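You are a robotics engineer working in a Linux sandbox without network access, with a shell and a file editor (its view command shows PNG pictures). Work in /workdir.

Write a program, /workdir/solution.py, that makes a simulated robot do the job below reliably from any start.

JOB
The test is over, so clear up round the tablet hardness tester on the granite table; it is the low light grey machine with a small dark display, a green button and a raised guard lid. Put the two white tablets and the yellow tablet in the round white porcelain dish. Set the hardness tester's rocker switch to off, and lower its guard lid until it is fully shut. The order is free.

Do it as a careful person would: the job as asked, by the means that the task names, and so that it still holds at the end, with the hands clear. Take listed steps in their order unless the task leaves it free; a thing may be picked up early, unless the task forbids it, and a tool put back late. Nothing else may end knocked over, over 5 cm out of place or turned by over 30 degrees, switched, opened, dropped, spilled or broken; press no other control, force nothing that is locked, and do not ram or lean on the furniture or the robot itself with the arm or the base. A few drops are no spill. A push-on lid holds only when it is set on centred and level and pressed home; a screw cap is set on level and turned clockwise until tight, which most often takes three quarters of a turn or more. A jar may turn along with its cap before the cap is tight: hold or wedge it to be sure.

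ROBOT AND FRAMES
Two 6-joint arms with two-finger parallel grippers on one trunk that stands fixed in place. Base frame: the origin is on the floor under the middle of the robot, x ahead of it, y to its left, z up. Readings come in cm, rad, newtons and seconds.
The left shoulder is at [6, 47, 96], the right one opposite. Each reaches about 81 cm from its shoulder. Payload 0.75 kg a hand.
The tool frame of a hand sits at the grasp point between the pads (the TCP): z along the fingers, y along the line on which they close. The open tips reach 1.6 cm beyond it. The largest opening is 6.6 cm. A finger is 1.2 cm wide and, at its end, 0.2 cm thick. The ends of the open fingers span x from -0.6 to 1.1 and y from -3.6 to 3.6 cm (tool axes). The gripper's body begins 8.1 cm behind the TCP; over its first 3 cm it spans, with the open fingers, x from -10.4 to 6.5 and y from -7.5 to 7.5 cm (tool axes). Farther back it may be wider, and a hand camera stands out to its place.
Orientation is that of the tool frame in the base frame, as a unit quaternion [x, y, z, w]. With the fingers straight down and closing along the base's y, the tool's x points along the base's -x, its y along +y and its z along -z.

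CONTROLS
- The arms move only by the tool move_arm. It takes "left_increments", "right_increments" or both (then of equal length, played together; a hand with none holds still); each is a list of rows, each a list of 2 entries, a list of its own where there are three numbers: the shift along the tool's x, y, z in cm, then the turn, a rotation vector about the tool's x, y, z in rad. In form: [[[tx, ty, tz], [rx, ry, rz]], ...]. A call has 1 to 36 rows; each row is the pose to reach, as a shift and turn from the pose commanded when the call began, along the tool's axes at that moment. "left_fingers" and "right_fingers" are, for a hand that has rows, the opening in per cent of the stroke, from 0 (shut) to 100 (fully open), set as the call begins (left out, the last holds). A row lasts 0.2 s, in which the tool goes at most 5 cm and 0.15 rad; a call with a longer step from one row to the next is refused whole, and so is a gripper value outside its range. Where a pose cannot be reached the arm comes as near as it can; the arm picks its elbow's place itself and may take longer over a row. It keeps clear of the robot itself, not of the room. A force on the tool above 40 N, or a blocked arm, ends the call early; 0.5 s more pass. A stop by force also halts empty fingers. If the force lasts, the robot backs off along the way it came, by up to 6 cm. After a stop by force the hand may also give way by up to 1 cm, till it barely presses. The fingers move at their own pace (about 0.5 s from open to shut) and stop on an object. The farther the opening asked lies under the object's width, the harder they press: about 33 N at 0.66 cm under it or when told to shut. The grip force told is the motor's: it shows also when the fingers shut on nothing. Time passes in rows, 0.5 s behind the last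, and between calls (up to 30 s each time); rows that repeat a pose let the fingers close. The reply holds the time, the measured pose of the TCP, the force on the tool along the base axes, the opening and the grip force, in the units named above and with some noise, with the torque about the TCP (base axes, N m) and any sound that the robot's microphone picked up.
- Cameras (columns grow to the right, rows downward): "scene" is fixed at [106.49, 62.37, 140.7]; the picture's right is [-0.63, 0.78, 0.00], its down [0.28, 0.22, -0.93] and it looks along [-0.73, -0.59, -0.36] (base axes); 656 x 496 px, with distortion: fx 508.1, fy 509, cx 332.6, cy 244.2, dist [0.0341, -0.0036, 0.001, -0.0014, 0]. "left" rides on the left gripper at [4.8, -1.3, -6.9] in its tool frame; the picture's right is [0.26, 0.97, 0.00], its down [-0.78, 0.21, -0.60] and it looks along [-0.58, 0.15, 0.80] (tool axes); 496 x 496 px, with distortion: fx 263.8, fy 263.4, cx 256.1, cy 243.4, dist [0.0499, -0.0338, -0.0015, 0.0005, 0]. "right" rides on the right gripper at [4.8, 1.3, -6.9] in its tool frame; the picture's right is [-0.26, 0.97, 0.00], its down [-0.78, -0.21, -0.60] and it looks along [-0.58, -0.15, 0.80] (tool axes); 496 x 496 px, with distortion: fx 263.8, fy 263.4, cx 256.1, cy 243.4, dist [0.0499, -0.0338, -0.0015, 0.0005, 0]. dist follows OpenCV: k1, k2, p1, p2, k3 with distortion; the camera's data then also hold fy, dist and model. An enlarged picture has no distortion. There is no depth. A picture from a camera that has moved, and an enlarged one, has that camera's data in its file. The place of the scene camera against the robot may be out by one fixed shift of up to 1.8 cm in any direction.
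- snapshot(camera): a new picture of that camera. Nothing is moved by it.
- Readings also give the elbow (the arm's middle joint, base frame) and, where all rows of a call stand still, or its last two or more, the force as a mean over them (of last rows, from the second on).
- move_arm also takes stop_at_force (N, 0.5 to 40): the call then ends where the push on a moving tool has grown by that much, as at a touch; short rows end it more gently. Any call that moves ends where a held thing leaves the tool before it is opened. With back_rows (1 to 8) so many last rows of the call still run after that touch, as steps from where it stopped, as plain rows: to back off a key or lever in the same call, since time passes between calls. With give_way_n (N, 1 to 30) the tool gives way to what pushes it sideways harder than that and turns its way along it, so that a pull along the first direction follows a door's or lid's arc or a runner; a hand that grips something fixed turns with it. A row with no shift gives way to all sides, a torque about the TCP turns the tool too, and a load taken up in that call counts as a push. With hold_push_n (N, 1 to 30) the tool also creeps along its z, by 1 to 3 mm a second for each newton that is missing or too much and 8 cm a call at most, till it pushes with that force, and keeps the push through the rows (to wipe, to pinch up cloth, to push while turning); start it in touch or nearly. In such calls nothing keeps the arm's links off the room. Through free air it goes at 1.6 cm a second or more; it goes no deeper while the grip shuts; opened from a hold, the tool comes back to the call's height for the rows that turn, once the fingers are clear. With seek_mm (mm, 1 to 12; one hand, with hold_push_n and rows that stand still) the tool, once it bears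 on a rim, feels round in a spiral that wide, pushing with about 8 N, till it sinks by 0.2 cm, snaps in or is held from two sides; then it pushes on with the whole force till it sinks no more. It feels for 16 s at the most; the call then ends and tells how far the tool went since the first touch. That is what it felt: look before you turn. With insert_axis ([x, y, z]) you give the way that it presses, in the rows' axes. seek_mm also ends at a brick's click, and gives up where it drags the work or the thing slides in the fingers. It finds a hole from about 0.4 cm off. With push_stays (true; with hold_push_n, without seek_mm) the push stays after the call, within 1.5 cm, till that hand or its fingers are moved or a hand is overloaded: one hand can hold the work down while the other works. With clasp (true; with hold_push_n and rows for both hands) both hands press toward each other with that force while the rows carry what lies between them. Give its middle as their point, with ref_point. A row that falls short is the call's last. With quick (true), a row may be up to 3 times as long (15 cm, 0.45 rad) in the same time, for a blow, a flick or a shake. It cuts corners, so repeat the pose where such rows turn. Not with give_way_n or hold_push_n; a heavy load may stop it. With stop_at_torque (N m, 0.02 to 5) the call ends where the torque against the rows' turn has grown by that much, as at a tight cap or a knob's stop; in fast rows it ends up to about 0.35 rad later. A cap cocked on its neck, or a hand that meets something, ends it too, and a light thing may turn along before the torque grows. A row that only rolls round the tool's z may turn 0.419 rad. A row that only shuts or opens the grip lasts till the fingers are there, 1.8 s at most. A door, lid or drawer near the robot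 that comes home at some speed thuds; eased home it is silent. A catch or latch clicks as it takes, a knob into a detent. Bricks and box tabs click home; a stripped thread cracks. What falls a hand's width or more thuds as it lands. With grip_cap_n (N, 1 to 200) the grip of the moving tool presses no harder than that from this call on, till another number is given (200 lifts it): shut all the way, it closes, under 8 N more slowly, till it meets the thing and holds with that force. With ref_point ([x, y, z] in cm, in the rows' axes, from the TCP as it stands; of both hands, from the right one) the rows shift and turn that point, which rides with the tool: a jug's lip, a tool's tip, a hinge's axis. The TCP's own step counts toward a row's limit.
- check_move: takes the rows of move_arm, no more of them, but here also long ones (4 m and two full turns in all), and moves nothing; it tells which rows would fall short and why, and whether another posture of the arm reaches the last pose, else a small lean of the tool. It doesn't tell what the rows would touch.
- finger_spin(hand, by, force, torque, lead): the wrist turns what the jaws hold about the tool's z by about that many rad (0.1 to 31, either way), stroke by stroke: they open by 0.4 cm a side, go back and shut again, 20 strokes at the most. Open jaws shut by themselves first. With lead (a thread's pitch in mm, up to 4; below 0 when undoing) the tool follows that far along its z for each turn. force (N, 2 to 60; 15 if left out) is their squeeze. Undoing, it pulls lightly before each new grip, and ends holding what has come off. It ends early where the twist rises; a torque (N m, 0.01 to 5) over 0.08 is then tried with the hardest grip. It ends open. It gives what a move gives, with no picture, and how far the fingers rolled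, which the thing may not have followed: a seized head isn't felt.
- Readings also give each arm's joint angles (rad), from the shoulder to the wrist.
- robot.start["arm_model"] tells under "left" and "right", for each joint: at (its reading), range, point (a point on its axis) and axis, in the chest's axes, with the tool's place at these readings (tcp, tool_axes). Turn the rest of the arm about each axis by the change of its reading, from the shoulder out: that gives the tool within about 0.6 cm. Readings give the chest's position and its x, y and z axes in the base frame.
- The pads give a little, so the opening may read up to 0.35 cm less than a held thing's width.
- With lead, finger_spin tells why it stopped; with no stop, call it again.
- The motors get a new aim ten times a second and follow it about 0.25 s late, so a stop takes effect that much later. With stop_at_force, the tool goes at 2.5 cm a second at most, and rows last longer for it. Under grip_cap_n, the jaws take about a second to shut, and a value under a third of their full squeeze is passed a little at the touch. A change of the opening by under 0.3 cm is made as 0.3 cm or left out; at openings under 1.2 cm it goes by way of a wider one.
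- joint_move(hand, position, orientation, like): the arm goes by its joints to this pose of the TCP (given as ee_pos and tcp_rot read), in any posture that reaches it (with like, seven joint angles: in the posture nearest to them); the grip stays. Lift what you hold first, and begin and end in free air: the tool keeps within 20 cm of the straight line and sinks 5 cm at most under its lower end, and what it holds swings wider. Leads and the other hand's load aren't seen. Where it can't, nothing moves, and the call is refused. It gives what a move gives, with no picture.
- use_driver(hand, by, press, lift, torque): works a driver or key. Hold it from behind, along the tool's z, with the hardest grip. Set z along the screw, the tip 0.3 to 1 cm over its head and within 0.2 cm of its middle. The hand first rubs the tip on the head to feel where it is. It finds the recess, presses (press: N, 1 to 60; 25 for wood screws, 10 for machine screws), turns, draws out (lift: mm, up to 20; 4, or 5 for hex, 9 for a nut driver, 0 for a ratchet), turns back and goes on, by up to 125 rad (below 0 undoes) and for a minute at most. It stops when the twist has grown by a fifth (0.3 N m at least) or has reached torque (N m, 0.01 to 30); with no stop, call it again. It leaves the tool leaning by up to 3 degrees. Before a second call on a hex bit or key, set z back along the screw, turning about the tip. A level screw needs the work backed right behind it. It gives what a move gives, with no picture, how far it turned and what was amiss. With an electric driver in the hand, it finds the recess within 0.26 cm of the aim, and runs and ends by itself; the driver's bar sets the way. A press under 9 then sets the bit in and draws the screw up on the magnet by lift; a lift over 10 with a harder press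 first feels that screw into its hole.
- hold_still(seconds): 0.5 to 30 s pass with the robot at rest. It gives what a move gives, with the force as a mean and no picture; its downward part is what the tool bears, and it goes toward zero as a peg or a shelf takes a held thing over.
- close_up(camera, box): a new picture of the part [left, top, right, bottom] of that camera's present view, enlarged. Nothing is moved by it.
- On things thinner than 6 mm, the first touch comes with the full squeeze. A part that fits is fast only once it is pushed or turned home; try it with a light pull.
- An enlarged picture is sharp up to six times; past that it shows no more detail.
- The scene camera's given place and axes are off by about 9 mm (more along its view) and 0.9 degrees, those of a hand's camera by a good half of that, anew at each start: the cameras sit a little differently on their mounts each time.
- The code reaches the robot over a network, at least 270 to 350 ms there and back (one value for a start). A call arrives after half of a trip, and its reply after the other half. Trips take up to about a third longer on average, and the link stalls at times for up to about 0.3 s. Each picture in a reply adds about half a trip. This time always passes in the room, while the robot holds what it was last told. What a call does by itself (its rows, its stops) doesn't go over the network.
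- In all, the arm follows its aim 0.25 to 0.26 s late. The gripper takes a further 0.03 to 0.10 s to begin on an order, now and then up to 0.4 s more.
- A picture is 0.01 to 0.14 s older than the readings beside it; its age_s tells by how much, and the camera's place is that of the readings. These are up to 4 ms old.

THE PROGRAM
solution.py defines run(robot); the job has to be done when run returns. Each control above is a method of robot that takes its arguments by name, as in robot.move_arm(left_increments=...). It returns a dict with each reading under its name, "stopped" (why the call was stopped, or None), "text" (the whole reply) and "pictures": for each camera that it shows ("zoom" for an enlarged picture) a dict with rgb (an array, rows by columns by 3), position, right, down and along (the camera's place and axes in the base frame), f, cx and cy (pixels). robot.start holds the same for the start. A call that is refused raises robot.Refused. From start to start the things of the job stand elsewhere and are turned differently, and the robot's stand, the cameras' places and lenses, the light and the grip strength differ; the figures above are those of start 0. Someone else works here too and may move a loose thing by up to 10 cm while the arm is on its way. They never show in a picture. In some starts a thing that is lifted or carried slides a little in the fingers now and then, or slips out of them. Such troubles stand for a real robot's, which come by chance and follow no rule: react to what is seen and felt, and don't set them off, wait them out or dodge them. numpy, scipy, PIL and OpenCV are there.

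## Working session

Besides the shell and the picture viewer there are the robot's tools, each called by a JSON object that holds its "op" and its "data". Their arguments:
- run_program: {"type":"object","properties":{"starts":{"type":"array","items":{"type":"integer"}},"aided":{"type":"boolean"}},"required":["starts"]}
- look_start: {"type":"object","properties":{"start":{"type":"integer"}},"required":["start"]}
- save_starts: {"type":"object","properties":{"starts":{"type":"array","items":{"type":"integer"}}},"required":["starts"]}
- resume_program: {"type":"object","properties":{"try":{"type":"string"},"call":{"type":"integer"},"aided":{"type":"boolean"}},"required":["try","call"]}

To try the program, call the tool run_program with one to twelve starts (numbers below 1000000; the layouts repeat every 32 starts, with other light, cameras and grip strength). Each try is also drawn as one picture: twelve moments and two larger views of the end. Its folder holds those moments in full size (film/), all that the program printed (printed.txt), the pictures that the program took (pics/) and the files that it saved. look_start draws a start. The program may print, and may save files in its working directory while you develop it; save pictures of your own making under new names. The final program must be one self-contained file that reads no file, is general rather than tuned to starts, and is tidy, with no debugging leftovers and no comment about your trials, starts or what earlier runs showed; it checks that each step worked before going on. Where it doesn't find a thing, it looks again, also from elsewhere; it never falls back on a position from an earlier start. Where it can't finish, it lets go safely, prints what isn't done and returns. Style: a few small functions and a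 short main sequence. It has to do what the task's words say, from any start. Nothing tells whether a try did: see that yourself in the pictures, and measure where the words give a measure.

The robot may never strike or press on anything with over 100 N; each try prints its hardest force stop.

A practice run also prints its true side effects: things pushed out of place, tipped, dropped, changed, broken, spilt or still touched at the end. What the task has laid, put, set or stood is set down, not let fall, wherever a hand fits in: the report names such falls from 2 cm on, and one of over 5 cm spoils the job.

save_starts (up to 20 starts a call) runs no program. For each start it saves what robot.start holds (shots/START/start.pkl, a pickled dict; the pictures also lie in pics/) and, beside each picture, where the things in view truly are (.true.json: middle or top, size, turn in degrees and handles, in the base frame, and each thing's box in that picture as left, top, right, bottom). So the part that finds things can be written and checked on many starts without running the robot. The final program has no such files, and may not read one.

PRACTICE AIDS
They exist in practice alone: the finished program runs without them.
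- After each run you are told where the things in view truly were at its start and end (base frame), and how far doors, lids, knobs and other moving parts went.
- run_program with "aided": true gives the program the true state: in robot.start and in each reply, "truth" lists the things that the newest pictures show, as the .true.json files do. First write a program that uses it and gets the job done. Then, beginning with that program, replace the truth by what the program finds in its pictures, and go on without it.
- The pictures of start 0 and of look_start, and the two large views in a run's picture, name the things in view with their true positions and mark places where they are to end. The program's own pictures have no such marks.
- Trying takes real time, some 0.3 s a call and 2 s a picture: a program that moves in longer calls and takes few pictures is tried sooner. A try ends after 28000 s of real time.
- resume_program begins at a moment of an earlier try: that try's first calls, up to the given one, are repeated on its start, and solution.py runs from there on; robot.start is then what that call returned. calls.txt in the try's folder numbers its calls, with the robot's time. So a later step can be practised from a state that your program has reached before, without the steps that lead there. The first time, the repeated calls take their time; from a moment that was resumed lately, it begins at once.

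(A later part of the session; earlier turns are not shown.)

{"op": "run_program", "data": {"starts": [42,43,44,45,46,47,48,49,50,51,52,53]}}

```text
start 42: the program ran to its end; ended at 187 s after 105 calls; force stops 0; side effects: none; picture: runs/013_start42/film.png
truly, at the start (base frame, cm): tablet middle [52.9, 33.6, 87.3], turned 101.0 degrees; evaporating dish middle [48.7, 25.3, 88.6], turned -2.0 degrees; tablet middle [45.0, 41.4, 87.3], turned 29.0 degrees; tablet middle [60.7, 28.0, 87.3], turned 30.0 degrees; hardness tester power switch middle [47.6, -15.0, 93.0], turned to 7.0 degrees (shut -7.0, open 7.0); hardness tester guard lid middle [59.4, -3.9, 107.1], turned to 59.7 degrees (shut 0.0, open 100.0)
truly, at the end (base frame, cm): tablet middle [49.1, 24.7, 87.7], turned 77.0 degrees; evaporating dish middle [48.4, 25.4, 88.6], turned 1.0 degrees; tablet middle [47.5, 25.1, 88.0], turned 10.0 degrees; tablet middle [48.2, 26.4, 87.7], turned -7.0 degrees; hardness tester power switch middle [47.6, -15.0, 93.0], turned to -7.0 degrees (shut -7.0, open 7.0); hardness tester guard lid middle [55.4, -3.9, 99.8], turned to -0.0 degrees (shut 0.0, open 100.0)
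truly, parts that move: hardness tester power switch turns from -7 (shut) to 7 (open) degrees: 7 at the start, -7 to 7 on the way, -7 at the end; hardness tester guard lid turns from 0 (shut) to 100 (open) degrees: 59.7 at the start, -0 to 59.7 on the way, -0 at the end; hardness tester test button slides from 0 (shut) to 2 (open) mm: -0 at the start, -0 to -0 on the way, -0 at the end; hardness tester jaw slides from 0 (shut) to 40 (open) mm: 0 at the start, 0 to 0 on the way, 0 at the end; centrifuge speed knob turns from 0 (shut) to 210 (open) degrees: 0 at the start, 0 to 0 on the way, 0 at the end; sieve shaker timer knob turns from 0 (shut) to 240 (open) degrees: 0 at the start, 0 to 0 on the way, 0 at the end; blue pedestal top drawer slides from 0 (shut) to 400 (open) mm: 0 at the start, 0 to 0 on the way, 0 at the end; sieve shaker power switch turns from -7 (shut) to 7 (open) degrees: -7 at the start, -7 to -7 on the way, -7 at the end
Done.

start 43: the program ran to its end; ended at 310 s after 184 calls; force stops 0; side effects: none; picture: runs/013_start43/film.png
truly, at the start (base frame, cm): tablet middle [46.5, 36.5, 87.3], turned 146.0 degrees; evaporating dish middle [50.3, 20.2, 88.6], turned -120.0 degrees; tablet middle [51.1, 43.3, 87.3], turned -174.0 degrees; tablet middle [60.8, 42.2, 87.3], turned -94.0 degrees; hardness tester power switch middle [47.6, -15.0, 93.0], turned to 7.0 degrees (shut -7.0, open 7.0); hardness tester guard lid middle [59.4, -3.9, 107.1], turned to 59.7 degrees (shut 0.0, open 100.0)
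truly, at the end (base frame, cm): tablet middle [51.1, 19.9, 87.7], turned 129.0 degrees; evaporating dish middle [50.4, 20.6, 88.6], turned -122.0 degrees; tablet middle [49.5, 20.1, 87.7], turned 165.0 degrees; tablet middle [50.5, 21.6, 87.7], turned -112.0 degrees; hardness tester power switch middle [47.6, -15.0, 93.0], turned to -7.0 degrees (shut -7.0, open 7.0); hardness tester guard lid middle [55.4, -3.9, 99.8], turned to -0.0 degrees (shut 0.0, open 100.0)
truly, parts that move: hardness tester power switch turns from -7 (shut) to 7 (open) degrees: 7 at the start, -7 to 7 on the way, -7 at the end; hardness tester guard lid turns from 0 (shut) to 100 (open) degrees: 59.7 at the start, -0 to 59.7 on the way, -0 at the end; hardness tester jaw slides from 0 (shut) to 40 (open) mm: 0 at the start, 0 to 0 on the way, 0 at the end; hardness tester test button slides from 0 (shut) to 2 (open) mm: -0 at the start, -0 to -0 on the way, -0 at the end; centrifuge speed knob turns from 0 (shut) to 210 (open) degrees: 0 at the start, 0 to 0 on the way, 0 at the end; blue pedestal top drawer slides from 0 (shut) to 400 (open) mm: 0 at the start, 0 to 0 on the way, 0 at the end; sieve shaker power switch turns from -7 (shut) to 7 (open) degrees: -7 at the start, -7 to -7 on the way, -7 at the end; sieve shaker timer knob turns from 0 (shut) to 240 (open) degrees: 0 at the start, 0 to 0 on the way, 0 at the end
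   #89 stopped in row 5 (left hand): the held thing left the tool; the commanded pose is now the measured one ['stopped in row 5 (left hand): the held thing left the tool; the commanded pose is now the measured one']
2 tablets were set in the dish.
Not done or not confirmed: tablets in the dish

start 44: the program ran to its end; ended at 170 s after 95 calls; force stops 0; side effects: none; picture: runs/013_start44/film.png
truly, at the start (base frame, cm): tablet middle [66.5, 25.9, 87.3], turned 0.0 degrees; evaporating dish middle [59.0, 14.8, 88.6], turned 120.0 degrees; tablet middle [53.4, 38.1, 87.3], turned 79.0 degrees; tablet middle [56.5, 42.2, 87.3], turned 168.0 degrees; hardness tester power switch middle [52.6, -20.0, 93.0], turned to 7.0 degrees (shut -7.0, open 7.0); hardness tester guard lid middle [64.4, -8.9, 107.1], turned to 59.7 degrees (shut 0.0, open 100.0)
truly, at the end (base frame, cm): tablet middle [57.9, 15.2, 88.0], turned -15.0 degrees; evaporating dish middle [59.0, 15.5, 88.6], turned 117.0 degrees; tablet middle [59.8, 14.7, 87.7], turned 58.0 degrees; tablet middle [58.9, 16.4, 87.7], turned 127.0 degrees; hardness tester power switch middle [52.6, -20.0, 93.0], turned to -7.0 degrees (shut -7.0, open 7.0); hardness tester guard lid middle [64.4, -8.9, 107.1], turned to 59.7 degrees (shut 0.0, open 100.0)
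truly, parts that move: hardness tester power switch turns from -7 (shut) to 7 (open) degrees: 7 at the start, -7 to 7 on the way, -7 at the end; hardness tester guard lid turns from 0 (shut) to 100 (open) degrees: 59.7 at the start, 59.7 to 59.7 on the way, 59.7 at the end; hardness tester jaw slides from 0 (shut) to 40 (open) mm: 0 at the start, 0 to 0 on the way, 0 at the end; hardness tester test button slides from 0 (shut) to 2 (open) mm: -0 at the start, -0 to -0 on the way, -0 at the end; sieve shaker power switch turns from -7 (shut) to 7 (open) degrees: -7 at the start, -7 to -7 on the way, -7 at the end; centrifuge speed knob turns from 0 (shut) to 210 (open) degrees: 0 at the start, 0 to 0 on the way, 0 at the end; blue pedestal second drawer slides from 0 (shut) to 400 (open) mm: 0 at the start, 0 to 0 on the way, 0 at the end; sieve shaker timer knob turns from 0 (shut) to 240 (open) degrees: 0 at the start, 0 to 0 on the way, 0 at the end
Cannot shut lid: [ 68. -12. 108.] is out of the right arm's reach
Not done or not confirmed: guard lid shut

start 45: the program ran to its end; ended at 227 s after 131 calls; force stops 0; side effects: none; picture: runs/013_start45/film.png
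truly, at the start (base frame, cm): tablet middle [61.3, 25.4, 87.3], turned 128.0 degrees; evaporating dish middle [50.2, 20.9, 88.6], turned 138.0 degrees; tablet middle [63.1, 20.5, 87.3], turned -146.0 degrees; tablet middle [51.6, 42.6, 87.3], turned -26.0 degrees; hardness tester power switch middle [47.6, -15.0, 93.0], turned to 7.0 degrees (shut -7.0, open 7.0); hardness tester guard lid middle [59.4, -3.9, 107.1], turned to 59.7 degrees (shut 0.0, open 100.0)
truly, at the end (base frame, cm): tablet middle [48.8, 21.2, 88.0], turned 110.0 degrees; evaporating dish middle [49.6, 21.6, 88.6], turned 145.0 degrees; tablet middle [50.1, 21.6, 87.7], turned -134.0 degrees; tablet middle [49.7, 22.8, 88.0], turned -12.0 degrees; hardness tester power switch middle [47.6, -15.0, 93.0], turned to -7.0 degrees (shut -7.0, open 7.0); hardness tester guard lid middle [55.4, -3.9, 99.8], turned to -0.0 degrees (shut 0.0, open 100.0)
truly, parts that move: hardness tester power switch turns from -7 (shut) to 7 (open) degrees: 7 at the start, -7 to 7 on the way, -7 at the end; hardness tester guard lid turns from 0 (shut) to 100 (open) degrees: 59.7 at the start, -0 to 59.7 on the way, -0 at the end; hardness tester test button slides from 0 (shut) to 2 (open) mm: -0 at the start, -0 to -0 on the way, -0 at the end; hardness tester jaw slides from 0 (shut) to 40 (open) mm: 0 at the start, 0 to 0 on the way, 0 at the end; sieve shaker power switch turns from -7 (shut) to 7 (open) degrees: -7 at the start, -7 to -7 on the way, -7 at the end; centrifuge speed knob turns from 0 (shut) to 210 (open) degrees: 0 at the start, 0 to 0 on the way, 0 at the end; sieve shaker timer knob turns from 0 (shut) to 240 (open) degrees: 0 at the start, 0 to 0 on the way, 0 at the end; sieve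 shaker amplitude knob turns from 0 (shut) to 180 (open) degrees: 0 at the start, 0 to 0 on the way, 0 at the end
Done.

start 46: the program ran to its end; ended at 179 s after 101 calls; force stops 0; side effects: none; picture: runs/013_start46/film.png
truly, at the start (base frame, cm): tablet middle [45.1, 30.8, 87.3], turned 102.0 degrees; evaporating dish middle [47.2, 17.8, 88.6], turned -173.0 degrees; tablet middle [56.2, 25.3, 87.3], turned 75.0 degrees; tablet middle [45.5, 40.0, 87.3], turned 91.0 degrees; hardness tester power switch middle [47.6, -15.0, 93.0], turned to 7.0 degrees (shut -7.0, open 7.0); hardness tester guard lid middle [59.4, -3.9, 107.1], turned to 59.7 degrees (shut 0.0, open 100.0)
truly, at the end (base frame, cm): tablet middle [47.0, 18.9, 87.7], turned 96.0 degrees; evaporating dish middle [47.1, 17.9, 88.6], turned -173.0 degrees; tablet middle [47.9, 17.6, 87.7], turned 66.0 degrees; tablet middle [46.2, 17.6, 87.7], turned 67.0 degrees; hardness tester power switch middle [47.6, -15.0, 93.0], turned to -7.0 degrees (shut -7.0, open 7.0); hardness tester guard lid middle [55.4, -3.9, 99.8], turned to -0.0 degrees (shut 0.0, open 100.0)
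truly, parts that move: hardness tester power switch turns from -7 (shut) to 7 (open) degrees: 7 at the start, -7 to 7 on the way, -7 at the end; hardness tester guard lid turns from 0 (shut) to 100 (open) degrees: 59.7 at the start, -0 to 59.7 on the way, -0 at the end; hardness tester test button slides from 0 (shut) to 2 (open) mm: -0 at the start, -0 to -0 on the way, -0 at the end; hardness tester jaw slides from 0 (shut) to 40 (open) mm: 0 at the start, 0 to 0 on the way, 0 at the end; centrifuge speed knob turns from 0 (shut) to 210 (open) degrees: 0 at the start, 0 to 0 on the way, 0 at the end; blue pedestal top drawer slides from 0 (shut) to 400 (open) mm: 0 at the start, 0 to 0 on the way, 0 at the end; sieve shaker power switch turns from -7 (shut) to 7 (open) degrees: -7 at the start, -7 to -7 on the way, -7 at the end; sieve shaker timer knob turns from 0 (shut) to 240 (open) degrees: 0 at the start, 0 to 0 on the way, 0 at the end
Done.

start 47: the program ran to its end; ended at 188 s after 101 calls; force stops 0; side effects: none; picture: runs/013_start47/film.png
truly, at the start (base frame, cm): tablet middle [53.2, 41.9, 87.3], turned -156.0 degrees; evaporating dish middle [48.0, 23.6, 88.6], turned -91.0 degrees; tablet middle [60.0, 41.7, 87.3], turned -165.0 degrees; tablet middle [49.8, 51.6, 87.3], turned -155.0 degrees; hardness tester power switch middle [47.6, -15.0, 93.0], turned to 7.0 degrees (shut -7.0, open 7.0); hardness tester guard lid middle [59.4, -3.9, 107.1], turned to 59.7 degrees (shut 0.0, open 100.0)
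truly, at the end (base frame, cm): tablet middle [47.9, 25.0, 87.7], turned -179.0 degrees; evaporating dish middle [47.9, 23.8, 88.6], turned -91.0 degrees; tablet middle [48.6, 23.3, 87.7], turned 168.0 degrees; tablet middle [47.0, 23.6, 87.7], turned 166.0 degrees; hardness tester power switch middle [47.6, -15.0, 93.0], turned to -7.0 degrees (shut -7.0, open 7.0); hardness tester guard lid middle [55.4, -3.9, 99.8], turned to -0.0 degrees (shut 0.0, open 100.0)
truly, parts that move: hardness tester power switch turns from -7 (shut) to 7 (open) degrees: 7 at the start, -7 to 7 on the way, -7 at the end; hardness tester guard lid turns from 0 (shut) to 100 (open) degrees: 59.7 at the start, -0 to 59.7 on the way, -0 at the end; hardness tester jaw slides from 0 (shut) to 40 (open) mm: 0 at the start, 0 to 0 on the way, 0 at the end; hardness tester test button slides from 0 (shut) to 2 (open) mm: -0 at the start, -0 to -0 on the way, -0 at the end; centrifuge speed knob turns from 0 (shut) to 210 (open) degrees: 0 at the start, 0 to 0 on the way, 0 at the end; sieve shaker power switch turns from -7 (shut) to 7 (open) degrees: -7 at the start, -7 to -7 on the way, -7 at the end; blue pedestal top drawer slides from 0 (shut) to 400 (open) mm: 0 at the start, 0 to 0 on the way, 0 at the end; blue pedestal second drawer slides from 0 (shut) to 400 (open) mm: 0 at the start, 0 to 0 on the way, 0 at the end
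Done.

start 48: the program ran to its end; ended at 197 s after 109 calls; force stops 0; side effects: none; picture: runs/013_start48/film.png
truly, at the start (base frame, cm): tablet middle [49.0, 25.5, 87.3], turned 159.0 degrees; evaporating dish middle [57.0, 17.5, 88.6], turned -128.0 degrees; tablet middle [60.5, 39.4, 87.3], turned 114.0 degrees; tablet middle [59.3, 46.1, 87.3], turned 87.0 degrees; hardness tester power switch middle [47.6, -15.0, 93.0], turned to 7.0 degrees (shut -7.0, open 7.0); hardness tester guard lid middle [59.4, -3.9, 107.1], turned to 59.7 degrees (shut 0.0, open 100.0)
truly, at the end (base frame, cm): tablet middle [56.8, 18.8, 87.7], turned 166.0 degrees; evaporating dish middle [56.8, 17.8, 88.6], turned -134.0 degrees; tablet middle [57.3, 17.1, 87.7], turned 70.0 degrees; tablet middle [55.7, 17.7, 88.0], turned 51.0 degrees; hardness tester power switch middle [47.6, -15.0, 93.0], turned to -7.0 degrees (shut -7.0, open 7.0); hardness tester guard lid middle [55.4, -3.9, 99.8], turned to -0.0 degrees (shut 0.0, open 100.0)
truly, parts that move: hardness tester power switch turns from -7 (shut) to 7 (open) degrees: 7 at the start, -7 to 7 on the way, -7 at the end; hardness tester guard lid turns from 0 (shut) to 100 (open) degrees: 59.7 at the start, -0 to 59.7 on the way, -0 at the end; hardness tester jaw slides from 0 (shut) to 40 (open) mm: 0 at the start, 0 to 0 on the way, 0 at the end; hardness tester test button slides from 0 (shut) to 2 (open) mm: -0 at the start, -0 to -0 on the way, -0 at the end; centrifuge speed knob turns from 0 (shut) to 210 (open) degrees: 0 at the start, 0 to 0 on the way, 0 at the end; sieve shaker power switch turns from -7 (shut) to 7 (open) degrees: -7 at the start, -7 to -7 on the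 way, -7 at the end; sieve shaker amplitude knob turns from 0 (shut) to 180 (open) degrees: 0 at the start, 0 to 0 on the way, 0 at the end; blue pedestal top drawer slides from 0 (shut) to 400 (open) mm: 0 at the start, 0 to 0 on the way, 0 at the end
Done.

start 49: the program ran to its end; ended at 197 s after 105 calls; force stops 0; side effects: none; picture: runs/013_start49/film.png
truly, at the start (base frame, cm): tablet middle [49.9, 43.8, 87.3], turned -69.0 degrees; evaporating dish middle [63.7, 23.6, 88.6], turned 107.0 degrees; tablet middle [50.9, 32.9, 87.3], turned -38.0 degrees; tablet middle [45.0, 30.8, 87.3], turned -124.0 degrees; hardness tester power switch middle [47.6, -15.0, 93.0], turned to 7.0 degrees (shut -7.0, open 7.0); hardness tester guard lid middle [59.4, -3.9, 107.1], turned to 59.7 degrees (shut 0.0, open 100.0)
truly, at the end (base frame, cm): tablet middle [62.9, 23.2, 88.0], turned -82.0 degrees; evaporating dish middle [63.5, 23.9, 88.6], turned 105.0 degrees; tablet middle [64.4, 23.4, 87.7], turned -42.0 degrees; tablet middle [63.5, 24.6, 87.7], turned -127.0 degrees; hardness tester power switch middle [47.6, -15.0, 93.0], turned to -7.0 degrees (shut -7.0, open 7.0); hardness tester guard lid middle [55.4, -3.9, 99.8], turned to -0.0 degrees (shut 0.0, open 100.0)
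truly, parts that move: hardness tester power switch turns from -7 (shut) to 7 (open) degrees: 7 at the start, -7 to 7 on the way, -7 at the end; hardness tester guard lid turns from 0 (shut) to 100 (open) degrees: 59.7 at the start, -0 to 59.7 on the way, -0 at the end; hardness tester jaw slides from 0 (shut) to 40 (open) mm: 0 at the start, 0 to 0 on the way, 0 at the end; hardness tester test button slides from 0 (shut) to 2 (open) mm: -0 at the start, -0 to -0 on the way, -0 at the end; centrifuge speed knob turns from 0 (shut) to 210 (open) degrees: 0 at the start, 0 to 0 on the way, 0 at the end; sieve shaker timer knob turns from 0 (shut) to 240 (open) degrees: 0 at the start, 0 to 0 on the way, 0 at the end; sieve shaker amplitude knob turns from 0 (shut) to 180 (open) degrees: 0 at the start, 0 to 0 on the way, 0 at the end; blue pedestal top drawer slides from 0 (shut) to 400 (open) mm: 0 at the start, 0 to 0 on the way, 0 at the end
Done.

start 50: the program ran to its end; ended at 200 s after 121 calls; force stops 1, the hardest at 40 N; side effects: none; picture: runs/013_start50/film.png
truly, at the start (base frame, cm): tablet middle [54.5, 39.3, 87.3], turned 16.0 degrees; evaporating dish middle [57.5, 17.4, 88.6], turned 37.0 degrees; tablet middle [59.7, 30.2, 87.3], turned 9.0 degrees; tablet middle [65.4, 42.7, 87.3], turned -23.0 degrees; hardness tester power switch middle [52.6, -20.0, 93.0], turned to 7.0 degrees (shut -7.0, open 7.0); hardness tester guard lid middle [64.4, -8.9, 107.1], turned to 59.7 degrees (shut 0.0, open 100.0)
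truly, at the end (base frame, cm): tablet middle [57.6, 19.2, 87.7], turned -10.0 degrees; evaporating dish middle [57.5, 18.4, 88.6], turned 37.0 degrees; tablet middle [58.3, 17.8, 87.7], turned -8.0 degrees; tablet middle [56.4, 18.0, 87.7], turned -71.0 degrees; hardness tester power switch middle [52.6, -20.0, 93.0], turned to -7.0 degrees (shut -7.0, open 7.0); hardness tester guard lid middle [64.4, -8.9, 107.1], turned to 59.7 degrees (shut 0.0, open 100.0)
truly, parts that move: hardness tester power switch turns from -7 (shut) to 7 (open) degrees: 7 at the start, -7 to 7 on the way, -7 at the end; hardness tester guard lid turns from 0 (shut) to 100 (open) degrees: 59.7 at the start, 59.7 to 59.7 on the way, 59.7 at the end; hardness tester jaw slides from 0 (shut) to 40 (open) mm: 0 at the start, 0 to 0 on the way, 0 at the end; hardness tester test button slides from 0 (shut) to 2 (open) mm: -0 at the start, -0 to -0 on the way, -0 at the end; sieve shaker power switch turns from -7 (shut) to 7 (open) degrees: -7 at the start, -7 to -7 on the way, -7 at the end; centrifuge speed knob turns from 0 (shut) to 210 (open) degrees: 0 at the start, 0 to 0 on the way, 0 at the end; sieve shaker timer knob turns from 0 (shut) to 240 (open) degrees: 0 at the start, 0 to 0 on the way, 0 at the end; blue pedestal top drawer slides from 0 (shut) to 400 (open) mm: 0 at the start, 0 to 0 on the way, 0 at the end
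0 N']
   #44 None ['stops so far: 1, the hardest at 40 N']
   #46 None ['stops so far: 1, the hardest at 40 N']
   #47 None ['stops so far: 1, the hardest at 40 N']
   #48 None ['stops so far: 1, the hardest at 40 N']
   #49 None ['stops so far: 1, the hardest at 40 N']
   #50 None ['stops so far: 1, the hardest at 40 N']
   #52 None ['stops so far: 1, the hardest at 40 N']
   #54 None ['stops so far: 1, the hardest at 40 N']
   #55 None ['stops so far: 1, the hardest at 40 N']
   #56 None ['stops so far: 1, the hardest at 40 N']
   #57 None ['stops so far: 1, the hardest at 40 N']
   #59 None ['stops so far: 1, the hardest at 40 N']
   #60 None ['stops so far: 1, the hardest at 40 N']
   #61 None ['stops so far: 1, the hardest at 40 N']
   #62 None ['stops so far: 1, the hardest at 40 N']
   #63 None ['stops so far: 1, the hardest at 40 N']
   #65 None ['stops so far: 1, the hardest at 40 N']
   #67 None ['stops so far: 1, the hardest at 40 N']
   #68 None ['stops so far: 1, the hardest at 40 N']
   #71 None ['stops so far: 1, the hardest at 40 N']
   #74 None ['stops so far: 1, the hardest at 40 N']
   #76 None ['stops so far: 1, the hardest at 40 N']
   #78 None ['stops so far: 1, the hardest at 40 N']
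   #79 None ['stops so far: 1, the hardest at 40 N']
   #82 None ['stops so far: 1, the hardest at 40 N']
   #86 None ['stops so far: 1, the hardest at 40 N']
   #88 None ['stops so far: 1, the hardest at 40 N']
   #90 None ['stops so far: 1, the hardest at 40 N']
   #91 None ['stops so far: 1, the hardest at 40 N']
   #95 None ['stops so far: 1, the hardest at 40 N']
   #97 None ['stops so far: 1, the hardest at 40 N']
   #99 None ['stops so far: 1, the hardest at 40 N']
   #100 None ['stops so far: 1, the hardest at 40 N']
   #101 None ['stops so far: 1, the hardest at 40 N']
   #102 None ['stops so far: 1, the hardest at 40 N']
   #104 None ['stops so far: 1, the hardest at 40 N']
   #105 None ['stops so far: 1, the hardest at 40 N']
   #106 None ['stops so far: 1, the hardest at 40 N']
   #107 None ['stops so far: 1, the hardest at 40 N']
   #108 None ['stops so far: 1, the hardest at 40 N']
   #111 None ['stops so far: 1, the hardest at 40 N']
   #113 None ['stops so far: 1, the hardest at 40 N']
   #115 None ['stops so far: 1, the hardest at 40 N']
   #117 None ['stops so far: 1, the hardest at 40 N']
   #119 None ['stops so far: 1, the hardest at 40 N']
   #121 None ['stops so far: 1, the hardest at 40 N']
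Not done or not confirmed: guard lid shut

start 51: the program ran to its end; ended at 167 s after 98 calls; force stops 0; side effects: none; picture: runs/013_start51/film.png
truly, at the start (base frame, cm): tablet middle [58.7, 26.9, 87.3], turned -60.0 degrees; evaporating dish middle [48.3, 23.2, 88.6], turned -56.0 degrees; tablet middle [59.3, 31.1, 87.3], turned 63.0 degrees; tablet middle [46.7, 35.9, 87.3], turned -89.0 degrees; hardness tester power switch middle [47.6, -15.0, 93.0], turned to 7.0 degrees (shut -7.0, open 7.0); hardness tester guard lid middle [59.4, -3.9, 107.1], turned to 59.7 degrees (shut 0.0, open 100.0)
truly, at the end (base frame, cm): tablet middle [48.9, 22.8, 87.7], turned -75.0 degrees; evaporating dish middle [48.0, 23.3, 88.6], turned -56.0 degrees; hardness tester power switch middle [47.6, -15.0, 93.0], turned to -7.0 degrees (shut -7.0, open 7.0); hardness tester guard lid middle [55.4, -3.9, 99.8], turned to -0.0 degrees (shut 0.0, open 100.0)
truly, parts that move: hardness tester power switch turns from -7 (shut) to 7 (open) degrees: 7 at the start, -7 to 7 on the way, -7 at the end; hardness tester guard lid turns from 0 (shut) to 100 (open) degrees: 59.7 at the start, -0 to 59.7 on the way, -0 at the end; hardness tester test button slides from 0 (shut) to 2 (open) mm: -0 at the start, -0 to -0 on the way, -0 at the end; hardness tester jaw slides from 0 (shut) to 40 (open) mm: 0 at the start, 0 to 0 on the way, 0 at the end; tapped density tester ten taps button slides from 0 (shut) to 2 (open) mm: -0 at the start, -0 to -0 on the way, -0 at the end; tapped density tester long run button slides from 0 (shut) to 2 (open) mm: -0 at the start, -0 to -0 on the way, -0 at the end; tapped density tester on button slides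 from 0 (shut) to 2 (open) mm: -0 at the start, -0 to -0 on the way, -0 at the end; sieve shaker timer knob turns from 0 (shut) to 240 (open) degrees: 0 at the start, 0 to 0 on the way, 0 at the end
Done.

start 52: the program ran to its end; ended at 197 s after 106 calls; force stops 0; side effects: none; picture: runs/013_start52/film.png
truly, at the start (base frame, cm): tablet middle [61.3, 38.2, 87.3], turned 61.0 degrees; evaporating dish middle [63.0, 17.5, 88.6], turned -103.0 degrees; tablet middle [68.6, 31.4, 87.3], turned -51.0 degrees; tablet middle [59.6, 31.1, 87.3], turned -22.0 degrees; hardness tester power switch middle [47.6, -15.0, 93.0], turned to 7.0 degrees (shut -7.0, open 7.0); hardness tester guard lid middle [59.4, -3.9, 107.1], turned to 59.7 degrees (shut 0.0, open 100.0)
truly, at the end (base frame, cm): tablet middle [63.3, 17.6, 87.7], turned 32.0 degrees; evaporating dish middle [62.6, 18.1, 88.6], turned -102.0 degrees; tablet middle [61.6, 17.6, 87.7], turned -72.0 degrees; tablet middle [62.9, 19.2, 87.7], turned -49.0 degrees; hardness tester power switch middle [47.6, -15.0, 93.0], turned to -7.0 degrees (shut -7.0, open 7.0); hardness tester guard lid middle [55.4, -3.9, 99.8], turned to -0.0 degrees (shut 0.0, open 100.0)
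truly, parts that move: hardness tester power switch turns from -7 (shut) to 7 (open) degrees: 7 at the start, -7 to 7 on the way, -7 at the end; hardness tester guard lid turns from 0 (shut) to 100 (open) degrees: 59.7 at the start, -0 to 59.7 on the way, -0 at the end; hardness tester test button slides from 0 (shut) to 2 (open) mm: -0 at the start, -0 to -0 on the way, -0 at the end; hardness tester jaw slides from 0 (shut) to 40 (open) mm: 0 at the start, 0 to 0 on the way, 0 at the end; centrifuge speed knob turns from 0 (shut) to 210 (open) degrees: 0 at the start, 0 to 0 on the way, 0 at the end; sieve shaker power switch turns from -7 (shut) to 7 (open) degrees: -7 at the start, -7 to -7 on the way, -7 at the end; sieve shaker timer knob turns from 0 (shut) to 240 (open) degrees: 0 at the start, 0 to 0 on the way, 0 at the end; sieve shaker amplitude knob turns from 0 (shut) to 180 (open) degrees: 0 at the start, 0 to 0 on the way, 0 at the end
Done.

start 53: the program ran to its end; ended at 189 s after 100 calls; force stops 0; side effects: none; picture: runs/013_start53/film.png
truly, at the start (base frame, cm): tablet middle [56.9, 28.2, 87.3], turned -144.0 degrees; evaporating dish middle [51.6, 13.5, 88.6], turned -177.0 degrees; tablet middle [58.1, 46.8, 87.3], turned 59.0 degrees; tablet middle [51.8, 31.1, 87.3], turned 9.0 degrees; hardness tester power switch middle [47.6, -15.0, 93.0], turned to 7.0 degrees (shut -7.0, open 7.0); hardness tester guard lid middle [59.4, -3.9, 107.1], turned to 59.7 degrees (shut 0.0, open 100.0)
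truly, at the end (base frame, cm): tablet middle [51.9, 12.9, 87.7], turned 166.0 degrees; evaporating dish middle [51.5, 13.6, 88.6], turned -179.0 degrees; hardness tester power switch middle [47.6, -15.0, 93.0], turned to -7.0 degrees (shut -7.0, open 7.0); hardness tester guard lid middle [55.4, -3.9, 99.8], turned to -0.0 degrees (shut 0.0, open 100.0)
truly, parts that move: hardness tester power switch turns from -7 (shut) to 7 (open) degrees: 7 at the start, -7 to 7 on the way, -7 at the end; hardness tester guard lid turns from 0 (shut) to 100 (open) degrees: 59.7 at the start, -0 to 59.7 on the way, -0 at the end; hardness tester jaw slides from 0 (shut) to 40 (open) mm: 0 at the start, 0 to 0 on the way, 0 at the end; hardness tester test button slides from 0 (shut) to 2 (open) mm: -0 at the start, -0 to -0 on the way, -0 at the end; sieve shaker power switch turns from -7 (shut) to 7 (open) degrees: -7 at the start, -7 to -7 on the way, -7 at the end; centrifuge speed knob turns from 0 (shut) to 210 (open) degrees: 0 at the start, 0 to 0 on the way, 0 at the end; sieve shaker timer knob turns from 0 (shut) to 240 (open) degrees: 0 at the start, 0 to 0 on the way, 0 at the end; blue pedestal top drawer slides from 0 (shut) to 400 (open) mm: 0 at the start, 0 to 0 on the way, 0 at the end
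Done.
```

```bash
cd /workdir/dev; ls; cat build.sh; wc -l src/*; cat src/a_core.py
```

```text
base0.py
build.sh
e1.py
e2.py
e3.py
e4.py
e5.py
e6.py
m0.png
m1.png
mont.py
poses.pkl
show.py
src
t1.py
t10.py
t11.py
t12.py
t13.py
t14.py
t15.py
t2.py
t3.py
t4.py
t5.py
t6.py
t7.py
t8.py
t9.py
tab.py
util.py
cd /workdir/dev
if [ "$1" = final ]; then F="a_core b_tester c_table d_job"; else F="a_core b_tester c_table d_job z_dev"; fi
python3 - $F <<'P'
import sys
open('../solution.py','w').write('\n\n\n'.join(open(f'src/{f}.py').read().strip('\n') for f in sys.argv[1:])+'\n')
P
python3 -c "import ast;ast.parse(open('/workdir/solution.py').read())"
  335 src/a_core.py
   68 src/b_tester.py
   39 src/c_table.py
  296 src/d_job.py
   58 src/z_dev.py
  796 total
"""Clear up round the tablet hardness tester: lid shut, switch off, three tablets in the dish.

Lengths are in cm. A pose is a 4 x 4 matrix in the robot's base frame.
"""
import copy
from itertools import product

import cv2
import numpy as np
from scipy.ndimage import gaussian_filter, map_coordinates, maximum_filter
from scipy.optimize import least_squares
from scipy.spatial.transform import Rotation

TABLE_Z = 87.0
TIP = np.array([0.3, 0.0, 1.6])  # the middle of the fingers' ends, in the tool frame
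STROKE = 6.6
JOINTS = [0, 1, 3, 4, 5, 6]  # entry 2 of the joint readings is a dummy
FRICTION = np.array([2.5, 5, 7, 1.5, 3, 2]) * 1e-3  # rad by which each joint trails its aim
SAG = np.array([0, 0.68, 0, 0, 0, 0]) * 1e-3  # rad by which it gives way, per cm that the wrist stands out
OFFSET_SPREAD = np.radians([2, 0.5, 0.5, 4, 3, 2])  # usual error of each joint's reading
WRIST_REACH = 57.5


class Trouble(Exception):
    """A step of the job cannot go on."""


# ---------------------------------------------------------------- geometry

def frame(position=(0, 0, 0), turn=(0, 0, 0)):
    """The pose with this origin and this rotation vector."""
    pose = np.eye(4)
    pose[:3, :3] = cv2.Rodrigues(np.array(turn, float))[0]
    pose[:3, 3] = position
    return pose


def turn_of(pose):
    return Rotation.from_matrix(pose[:3, :3]).as_rotvec()


def carry(pose, points):
    return np.asarray(points, float) @ pose[:3, :3].T + pose[:3, 3]


def between(first, second):
    """The second pose as seen from the first."""
    return np.linalg.inv(first) @ second


def shifted(pose, shift):
    return frame(shift) @ pose


def tool_pose(tips, heading, lean):
    """Fingertips at a point, pointing down but leaning by `lean` degrees toward `heading`."""
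    heading, lean = np.radians([heading, lean])
    return frame(tips, (0, 0, heading)) @ frame(turn=(0, np.pi - lean, 0)) @ frame(-TIP)


# ---------------------------------------------------------------- pictures

class View:
    """A picture of a hand's camera, with the arm's joint angles at that moment."""

    def __init__(self, picture, arm):
        self.arm = arm
        self.rgb = np.asarray(picture["rgb"], float)
        self.grey = gaussian_filter(self.rgb.mean(axis=2), 0.7)
        self.focal = np.array([picture["f"], picture.get("fy", picture["f"])])
        self.centre = np.array([picture["cx"], picture["cy"]])
        self.dist = np.array(picture.get("dist", np.zeros(5)), float)
        self.q = arm.solve(camera_reading(picture) @ np.linalg.inv(arm.mount_read), arm.q)

    @property
    def pose(self):
        return self.arm.forward(self.q + self.arm.offsets) @ self.arm.mount

    def pixels(self, points, model=None):
        """Where points show. They are in the base frame, or in a model posed in the camera's."""
        points = carry(np.linalg.inv(self.pose) if model is None else model, points)
        x, y = np.moveaxis(np.clip(points[..., :2] / np.maximum(points[..., 2:], 1e-3), -1.3, 1.3), -1, 0)
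        k1, k2, p1, p2, k3 = self.dist
        r = x * x + y * y
        gain = 1 + r * (k1 + r * (k2 + r * k3)) + 2 * (p1 * y + p2 * x)
        return np.stack([x * gain + p2 * r, y * gain + p1 * r], axis=-1) * self.focal + self.centre

    def at_height(self, pixel, height):
        """The point of that height which a pixel shows."""
        ray = cv2.undistortPoints(((pixel - self.centre) / self.focal).reshape(1, 1, 2), np.eye(3), self.dist)
        pose = self.pose
        ray = pose[:3, :3] @ np.append(ray, 1)
        return pose[:3, 3] + ray * (height - pose[2, 3]) / min(ray[2], -1e-3)

    def shade(self, pixels):
        """Brightness at pixels; NaN outside the picture."""
        return map_coordinates(self.grey, [pixels[..., 1], pixels[..., 0]], order=1, cval=np.nan)


def camera_reading(picture):
    axes = np.column_stack([picture["right"], picture["down"], picture["along"]])
    return frame(picture["position"], Rotation.from_matrix(axes).as_rotvec())


def outline(corners, step, margin=0.0):
    """Short edges along a chain of corners. As seen, the bright side is on an edge's left."""
    edges = []
    for start, end in zip(np.array(corners[:-1], float), np.array(corners[1:], float)):
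        length = np.linalg.norm(end - start)
        along = (end - start) / length
        for s in np.linspace(margin, length - margin, max(2, int(length / step))):
            edges.append([start + (s - 0.02) * along, start + (s + 0.02) * along])
    return np.array(edges)


def edge_lines(view, edges, model):
    """The middle pixel of each edge and the direction toward its bright side."""
    ends = view.pixels(edges, model)
    along = ends[..., 1, :] - ends[..., 0, :]
    along /= np.linalg.norm(along, axis=-1, keepdims=True) + 1e-9
    return ends.mean(axis=-2), along[..., ::-1] * [1, -1]


def match_edges(view, edges, model, reach):
    """For each edge the nearby pixel where dark turns bright, its normal, and whether there is one."""
    middle, normal = edge_lines(view, edges, model)
    steps = np.arange(-reach, reach + 0.01, 0.25)
    line = middle[:, None] + steps[:, None] * normal[:, None]
    rise = np.nan_to_num(view.shade(line + normal[:, None]) - view.shade(line - normal[:, None]))
    peak = rise.max(axis=1, keepdims=True)
    weight = np.maximum(rise - 0.8 * peak, 0) * (abs(steps - steps[rise.argmax(axis=1), None]) < 2) + 1e-9
    found = (peak[:, 0] > 8) & (rise[:, [0, -1]].max(axis=1) < peak[:, 0])
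    return middle + normal * (weight @ steps / weight.sum(axis=1))[:, None], normal, found


def fit_outline(view, edges, model, reaches, turn=0.0, shift=1.0, bloom=0.0):
    """Move a model, posed in the camera's frame, onto the picture's edges.

    `turn` and `shift` say how far it is expected to be off, `bloom` how many pixels the bright side
    may spill over. Returns the pose and which edges were met.
    """
    def moved(x):
        return model @ frame(x[:3] * shift, x[3:6] * turn)

    def misses(x):
        return (((view.pixels(edges.mean(axis=1), moved(x)) - seen) * normal).sum(axis=1) + x[6] * bloom) * found

    def cost(x):
        miss = misses(x) * 4 / reach
        return np.append(np.sign(miss) * np.sqrt(np.log1p(miss ** 2)), 0.3 * x)

    x = np.zeros(7)
    for reach in reaches:
        seen, normal, found = match_edges(view, edges, moved(x), reach)
        x = least_squares(cost, x, max_nfev=15).x
    return moved(x), found & (abs(misses(x)) < 0.4 * reach)


# ---------------------------------------------------------------- the arms

class Arm:
    """One arm, moved by its true pose: the joints' reading errors and friction are allowed for."""

    def __init__(self, robot, side):
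        self.robot, self.side = robot, side
        model = robot.start["arm_model"][side]
        chest = frame(robot.start["chest position"])
        chest[:3, :3] = np.transpose(robot.start["chest axes"])
        axes = np.array(model["axis"])[JOINTS] @ chest[:3, :3].T
        self.axes = axes / np.linalg.norm(axes, axis=1, keepdims=True)
        self.points = carry(chest, np.array(model["point"])[JOINTS])
        self.rest = np.array(model["at"])[JOINTS]
        self.rest_pose = chest @ frame(model["tcp"], Rotation.from_matrix(np.transpose(model["tool_axes"])).as_rotvec())
        self.wrist = carry(np.linalg.inv(self.rest_pose), self.points[4])
        self.mount_read = between(self.rest_pose, camera_reading(robot.start["pictures"][side]))
        self.mount = self.mount_read.copy()
        self.offsets = np.zeros(6)
        self.sounds = ""
        self.read(robot.start)
        self.home = self.pose
        self.forget_aim()

    def links(self, q):
        poses = [np.eye(4)]
        for axis, point, angle in zip(self.axes, self.points, q - self.rest):
            poses.append(poses[-1] @ frame(point, axis * angle) @ frame(-point))
        return poses

    def forward(self, q):
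        return self.links(q)[-1] @ self.rest_pose

    def solve(self, pose, q):
        """The joint angles for a pose, in the posture nearest to q."""
        for _ in range(30):
            links = self.links(q)
            tool = links[-1] @ self.rest_pose
            error = np.append(pose[:3, 3] - tool[:3, 3], 20 * turn_of(pose @ np.linalg.inv(tool)))
            if abs(error).max() < 1e-3:
                break
            axes = np.array([link[:3, :3] @ axis for link, axis in zip(links, self.axes)])
            arms = tool[:3, 3] - [carry(link, point) for link, point in zip(links, self.points)]
            slope = np.hstack([np.cross(axes, arms), 20 * axes])
            step = np.linalg.solve(slope @ slope.T + 0.1 * np.eye(6), slope @ error)
            q = q + step / max(1, abs(step).max() / 0.3)
        return q

    def reaches(self, pose):
        return np.linalg.norm(carry(pose, self.wrist) - self.points[1]) <= WRIST_REACH

    def pointing(self, point, heading, lean, back=0.0):
        """A pose with the fingers pointing at a point from `back` cm away, leaning more if the reach needs it."""
        poses = [tool_pose(point, heading, more) @ frame((0, 0, -back)) for more in np.arange(lean, 70, 2)]
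        for pose in filter(self.reaches, poses):
            return pose
        raise Trouble(f"{np.round(point)} is out of the {self.side} arm's reach")

    def bearing(self, point):
        """The direction, in degrees, in which a point lies from the shoulder."""
        return np.degrees(np.arctan2(point[1] - self.points[1][1], point[0] - self.points[1][0]))

    def read(self, reply):
        pose = frame(reply[self.side + "_ee_pos"], Rotation.from_quat(reply[self.side + "_tcp_rot"]).as_rotvec())
        self.q = self.solve(pose, np.array(reply[self.side + "_joint angles"])[JOINTS])
        self.width = reply[self.side + "_width"]
        self.sounds += str(reply.get("heard", ""))

    def forget_aim(self):
        """At the start and after a stop, the pose that the robot commands is known only roughly."""
        self.aim, self.aim_known, self.bias, self.heading = self.q, False, np.zeros(6), np.zeros(6)

    def renew_aim(self):
        """Command the present aim outright. For free air only."""
        pose, like = self.forward(self.aim), np.insert(self.aim, 2, 0)
        self.read(self.robot.joint_move(hand=self.side, position=pose[:3, 3].tolist(), like=like.tolist(),
                                        orientation=Rotation.from_matrix(pose[:3, :3]).as_quat().tolist()))
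        self.aim_known = True

    def lag(self, q):
        """How far the joints will trail their aims at q, on their present heading."""
        out = np.linalg.norm((carry(self.forward(q), self.wrist) - self.points[1])[:2])
        return self.bias + FRICTION * self.heading + SAG * out * (0.55 * self.heading - 1)

    @property
    def pose(self):
        return self.forward(self.q + self.offsets)

    @property
    def tips(self):
        return carry(self.pose, TIP)

    def rows(self, aims):
        """Rows for move_arm that lead through these joint aims."""
        origin, last, rows = self.forward(self.aim), self.aim, []
        for aim in aims:
            step = between(self.forward(last), self.forward(aim))
            parts = int(max(np.linalg.norm(step[:3, 3]) / 4.5, np.linalg.norm(turn_of(step)) / 0.135)) + 1
            for q in np.linspace(last, aim, parts + 1)[1:]:
                row = between(origin, self.forward(q))
                rows.append([row[:3, 3].tolist(), turn_of(row).tolist()])
            last = aim
        return rows

    def send(self, aims, opening=None, **options):
        """Play joint aims. Returns False if the call was stopped."""
        options[self.side + "_increments"] = self.rows(aims)
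        if opening is not None:
            options[self.side + "_fingers"] = min(100.0, 100 * opening / STROKE)
        reply = self.robot.move_arm(**options)
        self.read(reply)
        if reply["stopped"]:
            self.forget_aim()
            return False
        self.aim = aims[-1]
        return True

    def move(self, target, step=3.0, free=True, **options):
        """Go straight to a pose. In free air, what is missing at the end is learnt for the next move."""
        if free and not self.aim_known:
            self.renew_aim()
        start, q, aims = self.pose, self.q, []
        shift, turn = target[:3, 3] - start[:3, 3], turn_of(between(start, target))
        count = min(int(max(np.linalg.norm(shift) / step, np.linalg.norm(turn) / 0.085)) + 2, 26)
        for share in np.sin(np.arange(1, count + 1) / count * np.pi / 2):
            pose = shifted(start @ frame(turn=share * turn), share * shift)
            last, q = q, self.solve(pose, q + self.offsets) - self.offsets
            self.heading = np.where(abs(q - last) > 0.002 / count, np.sign(q - last), self.heading)
            aims.append(q + self.lag(q))
        done = self.send(aims + aims[-1:], **options)
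        if done and free:
            self.bias = self.bias + np.clip(q - self.q, -0.02, 0.02)
        return done

    def grip(self, opening, **options):
        return self.send([self.aim] * 2, opening, **options)

    def look(self):
        return View(self.robot.snapshot(camera=self.side)["pictures"][self.side], self)

    def look_closely(self, point, radius):
        """An enlarged view of the ball with this radius round a point."""
        camera = self.pose @ self.mount
        picture = self.robot.start["pictures"][self.side]
        local = carry(np.linalg.inv(camera), point)
        size = picture["rgb"].shape[0]
        half = np.clip(picture["f"] * radius / local[2], size / 12, size / 2)
        middle = np.clip(picture["f"] * local[:2] / local[2] + [picture["cx"], picture["cy"]], half, size - half)
        box = np.append(middle - half, middle + half).round().astype(int).tolist()
        return View(self.robot.close_up(camera=self.side, box=box)["pictures"]["zoom"], self)


def finger_edges(side):
    """The outline of the open fingers' ends as their own camera sees it, in the tool frame."""
    half = STROKE / 2
    far = np.array([[1.34, 0.77, -0.6], [0.8, 0.13, 1.6], [0.8, 0, 1.6], [-0.2, 0, 1.6], [-0.72, 0.04, -0.6]])
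    near = np.array([[-0.67, 0.09, -0.6], [-0.2, 0, 1.6], [0.8, 0, 1.6], [0.8, 0.13, 1.6], [1.28, 0.97, -0.6]])
    chains = [(far + (0, half, 0)) * (1, -1, 1), near + (0, half, 0)]
    if side == "left":
        chains = [chain[::-1] * (1, -1, 1) for chain in chains]
    return np.vstack([outline(chain, 0.12, 0.1) for chain in chains])


def calibrate_camera(arm, views):
    """Place the camera on the hand by the fingers' outline, which shows best in the brightest of many views."""
    view = copy.copy(views[0])
    view.grey = np.max([each.grey for each in views], axis=0)
    edges, tool = finger_edges(arm.side), np.linalg.inv(arm.mount_read)
    shifts = np.array(list(product(np.arange(-1.5, 1.55, 0.1), repeat=3)))
    pixels = view.pixels(edges[::2].mean(axis=1) + shifts[:, None], tool)
    step = 2 * edge_lines(view, edges[::2], tool)[1]
    contrast = np.sqrt(np.clip(np.nan_to_num(view.shade(pixels + step) - view.shade(pixels - step)), 0, 60))
    tool, met = fit_outline(view, edges, tool @ frame(shifts[contrast.mean(axis=1).argmax()]), [5, 3, 2], 0.005, 0.3)
    arm.mount = np.linalg.inv(tool)
    return min(half.mean() for half in np.array_split(met, 2)) > 0.6
```

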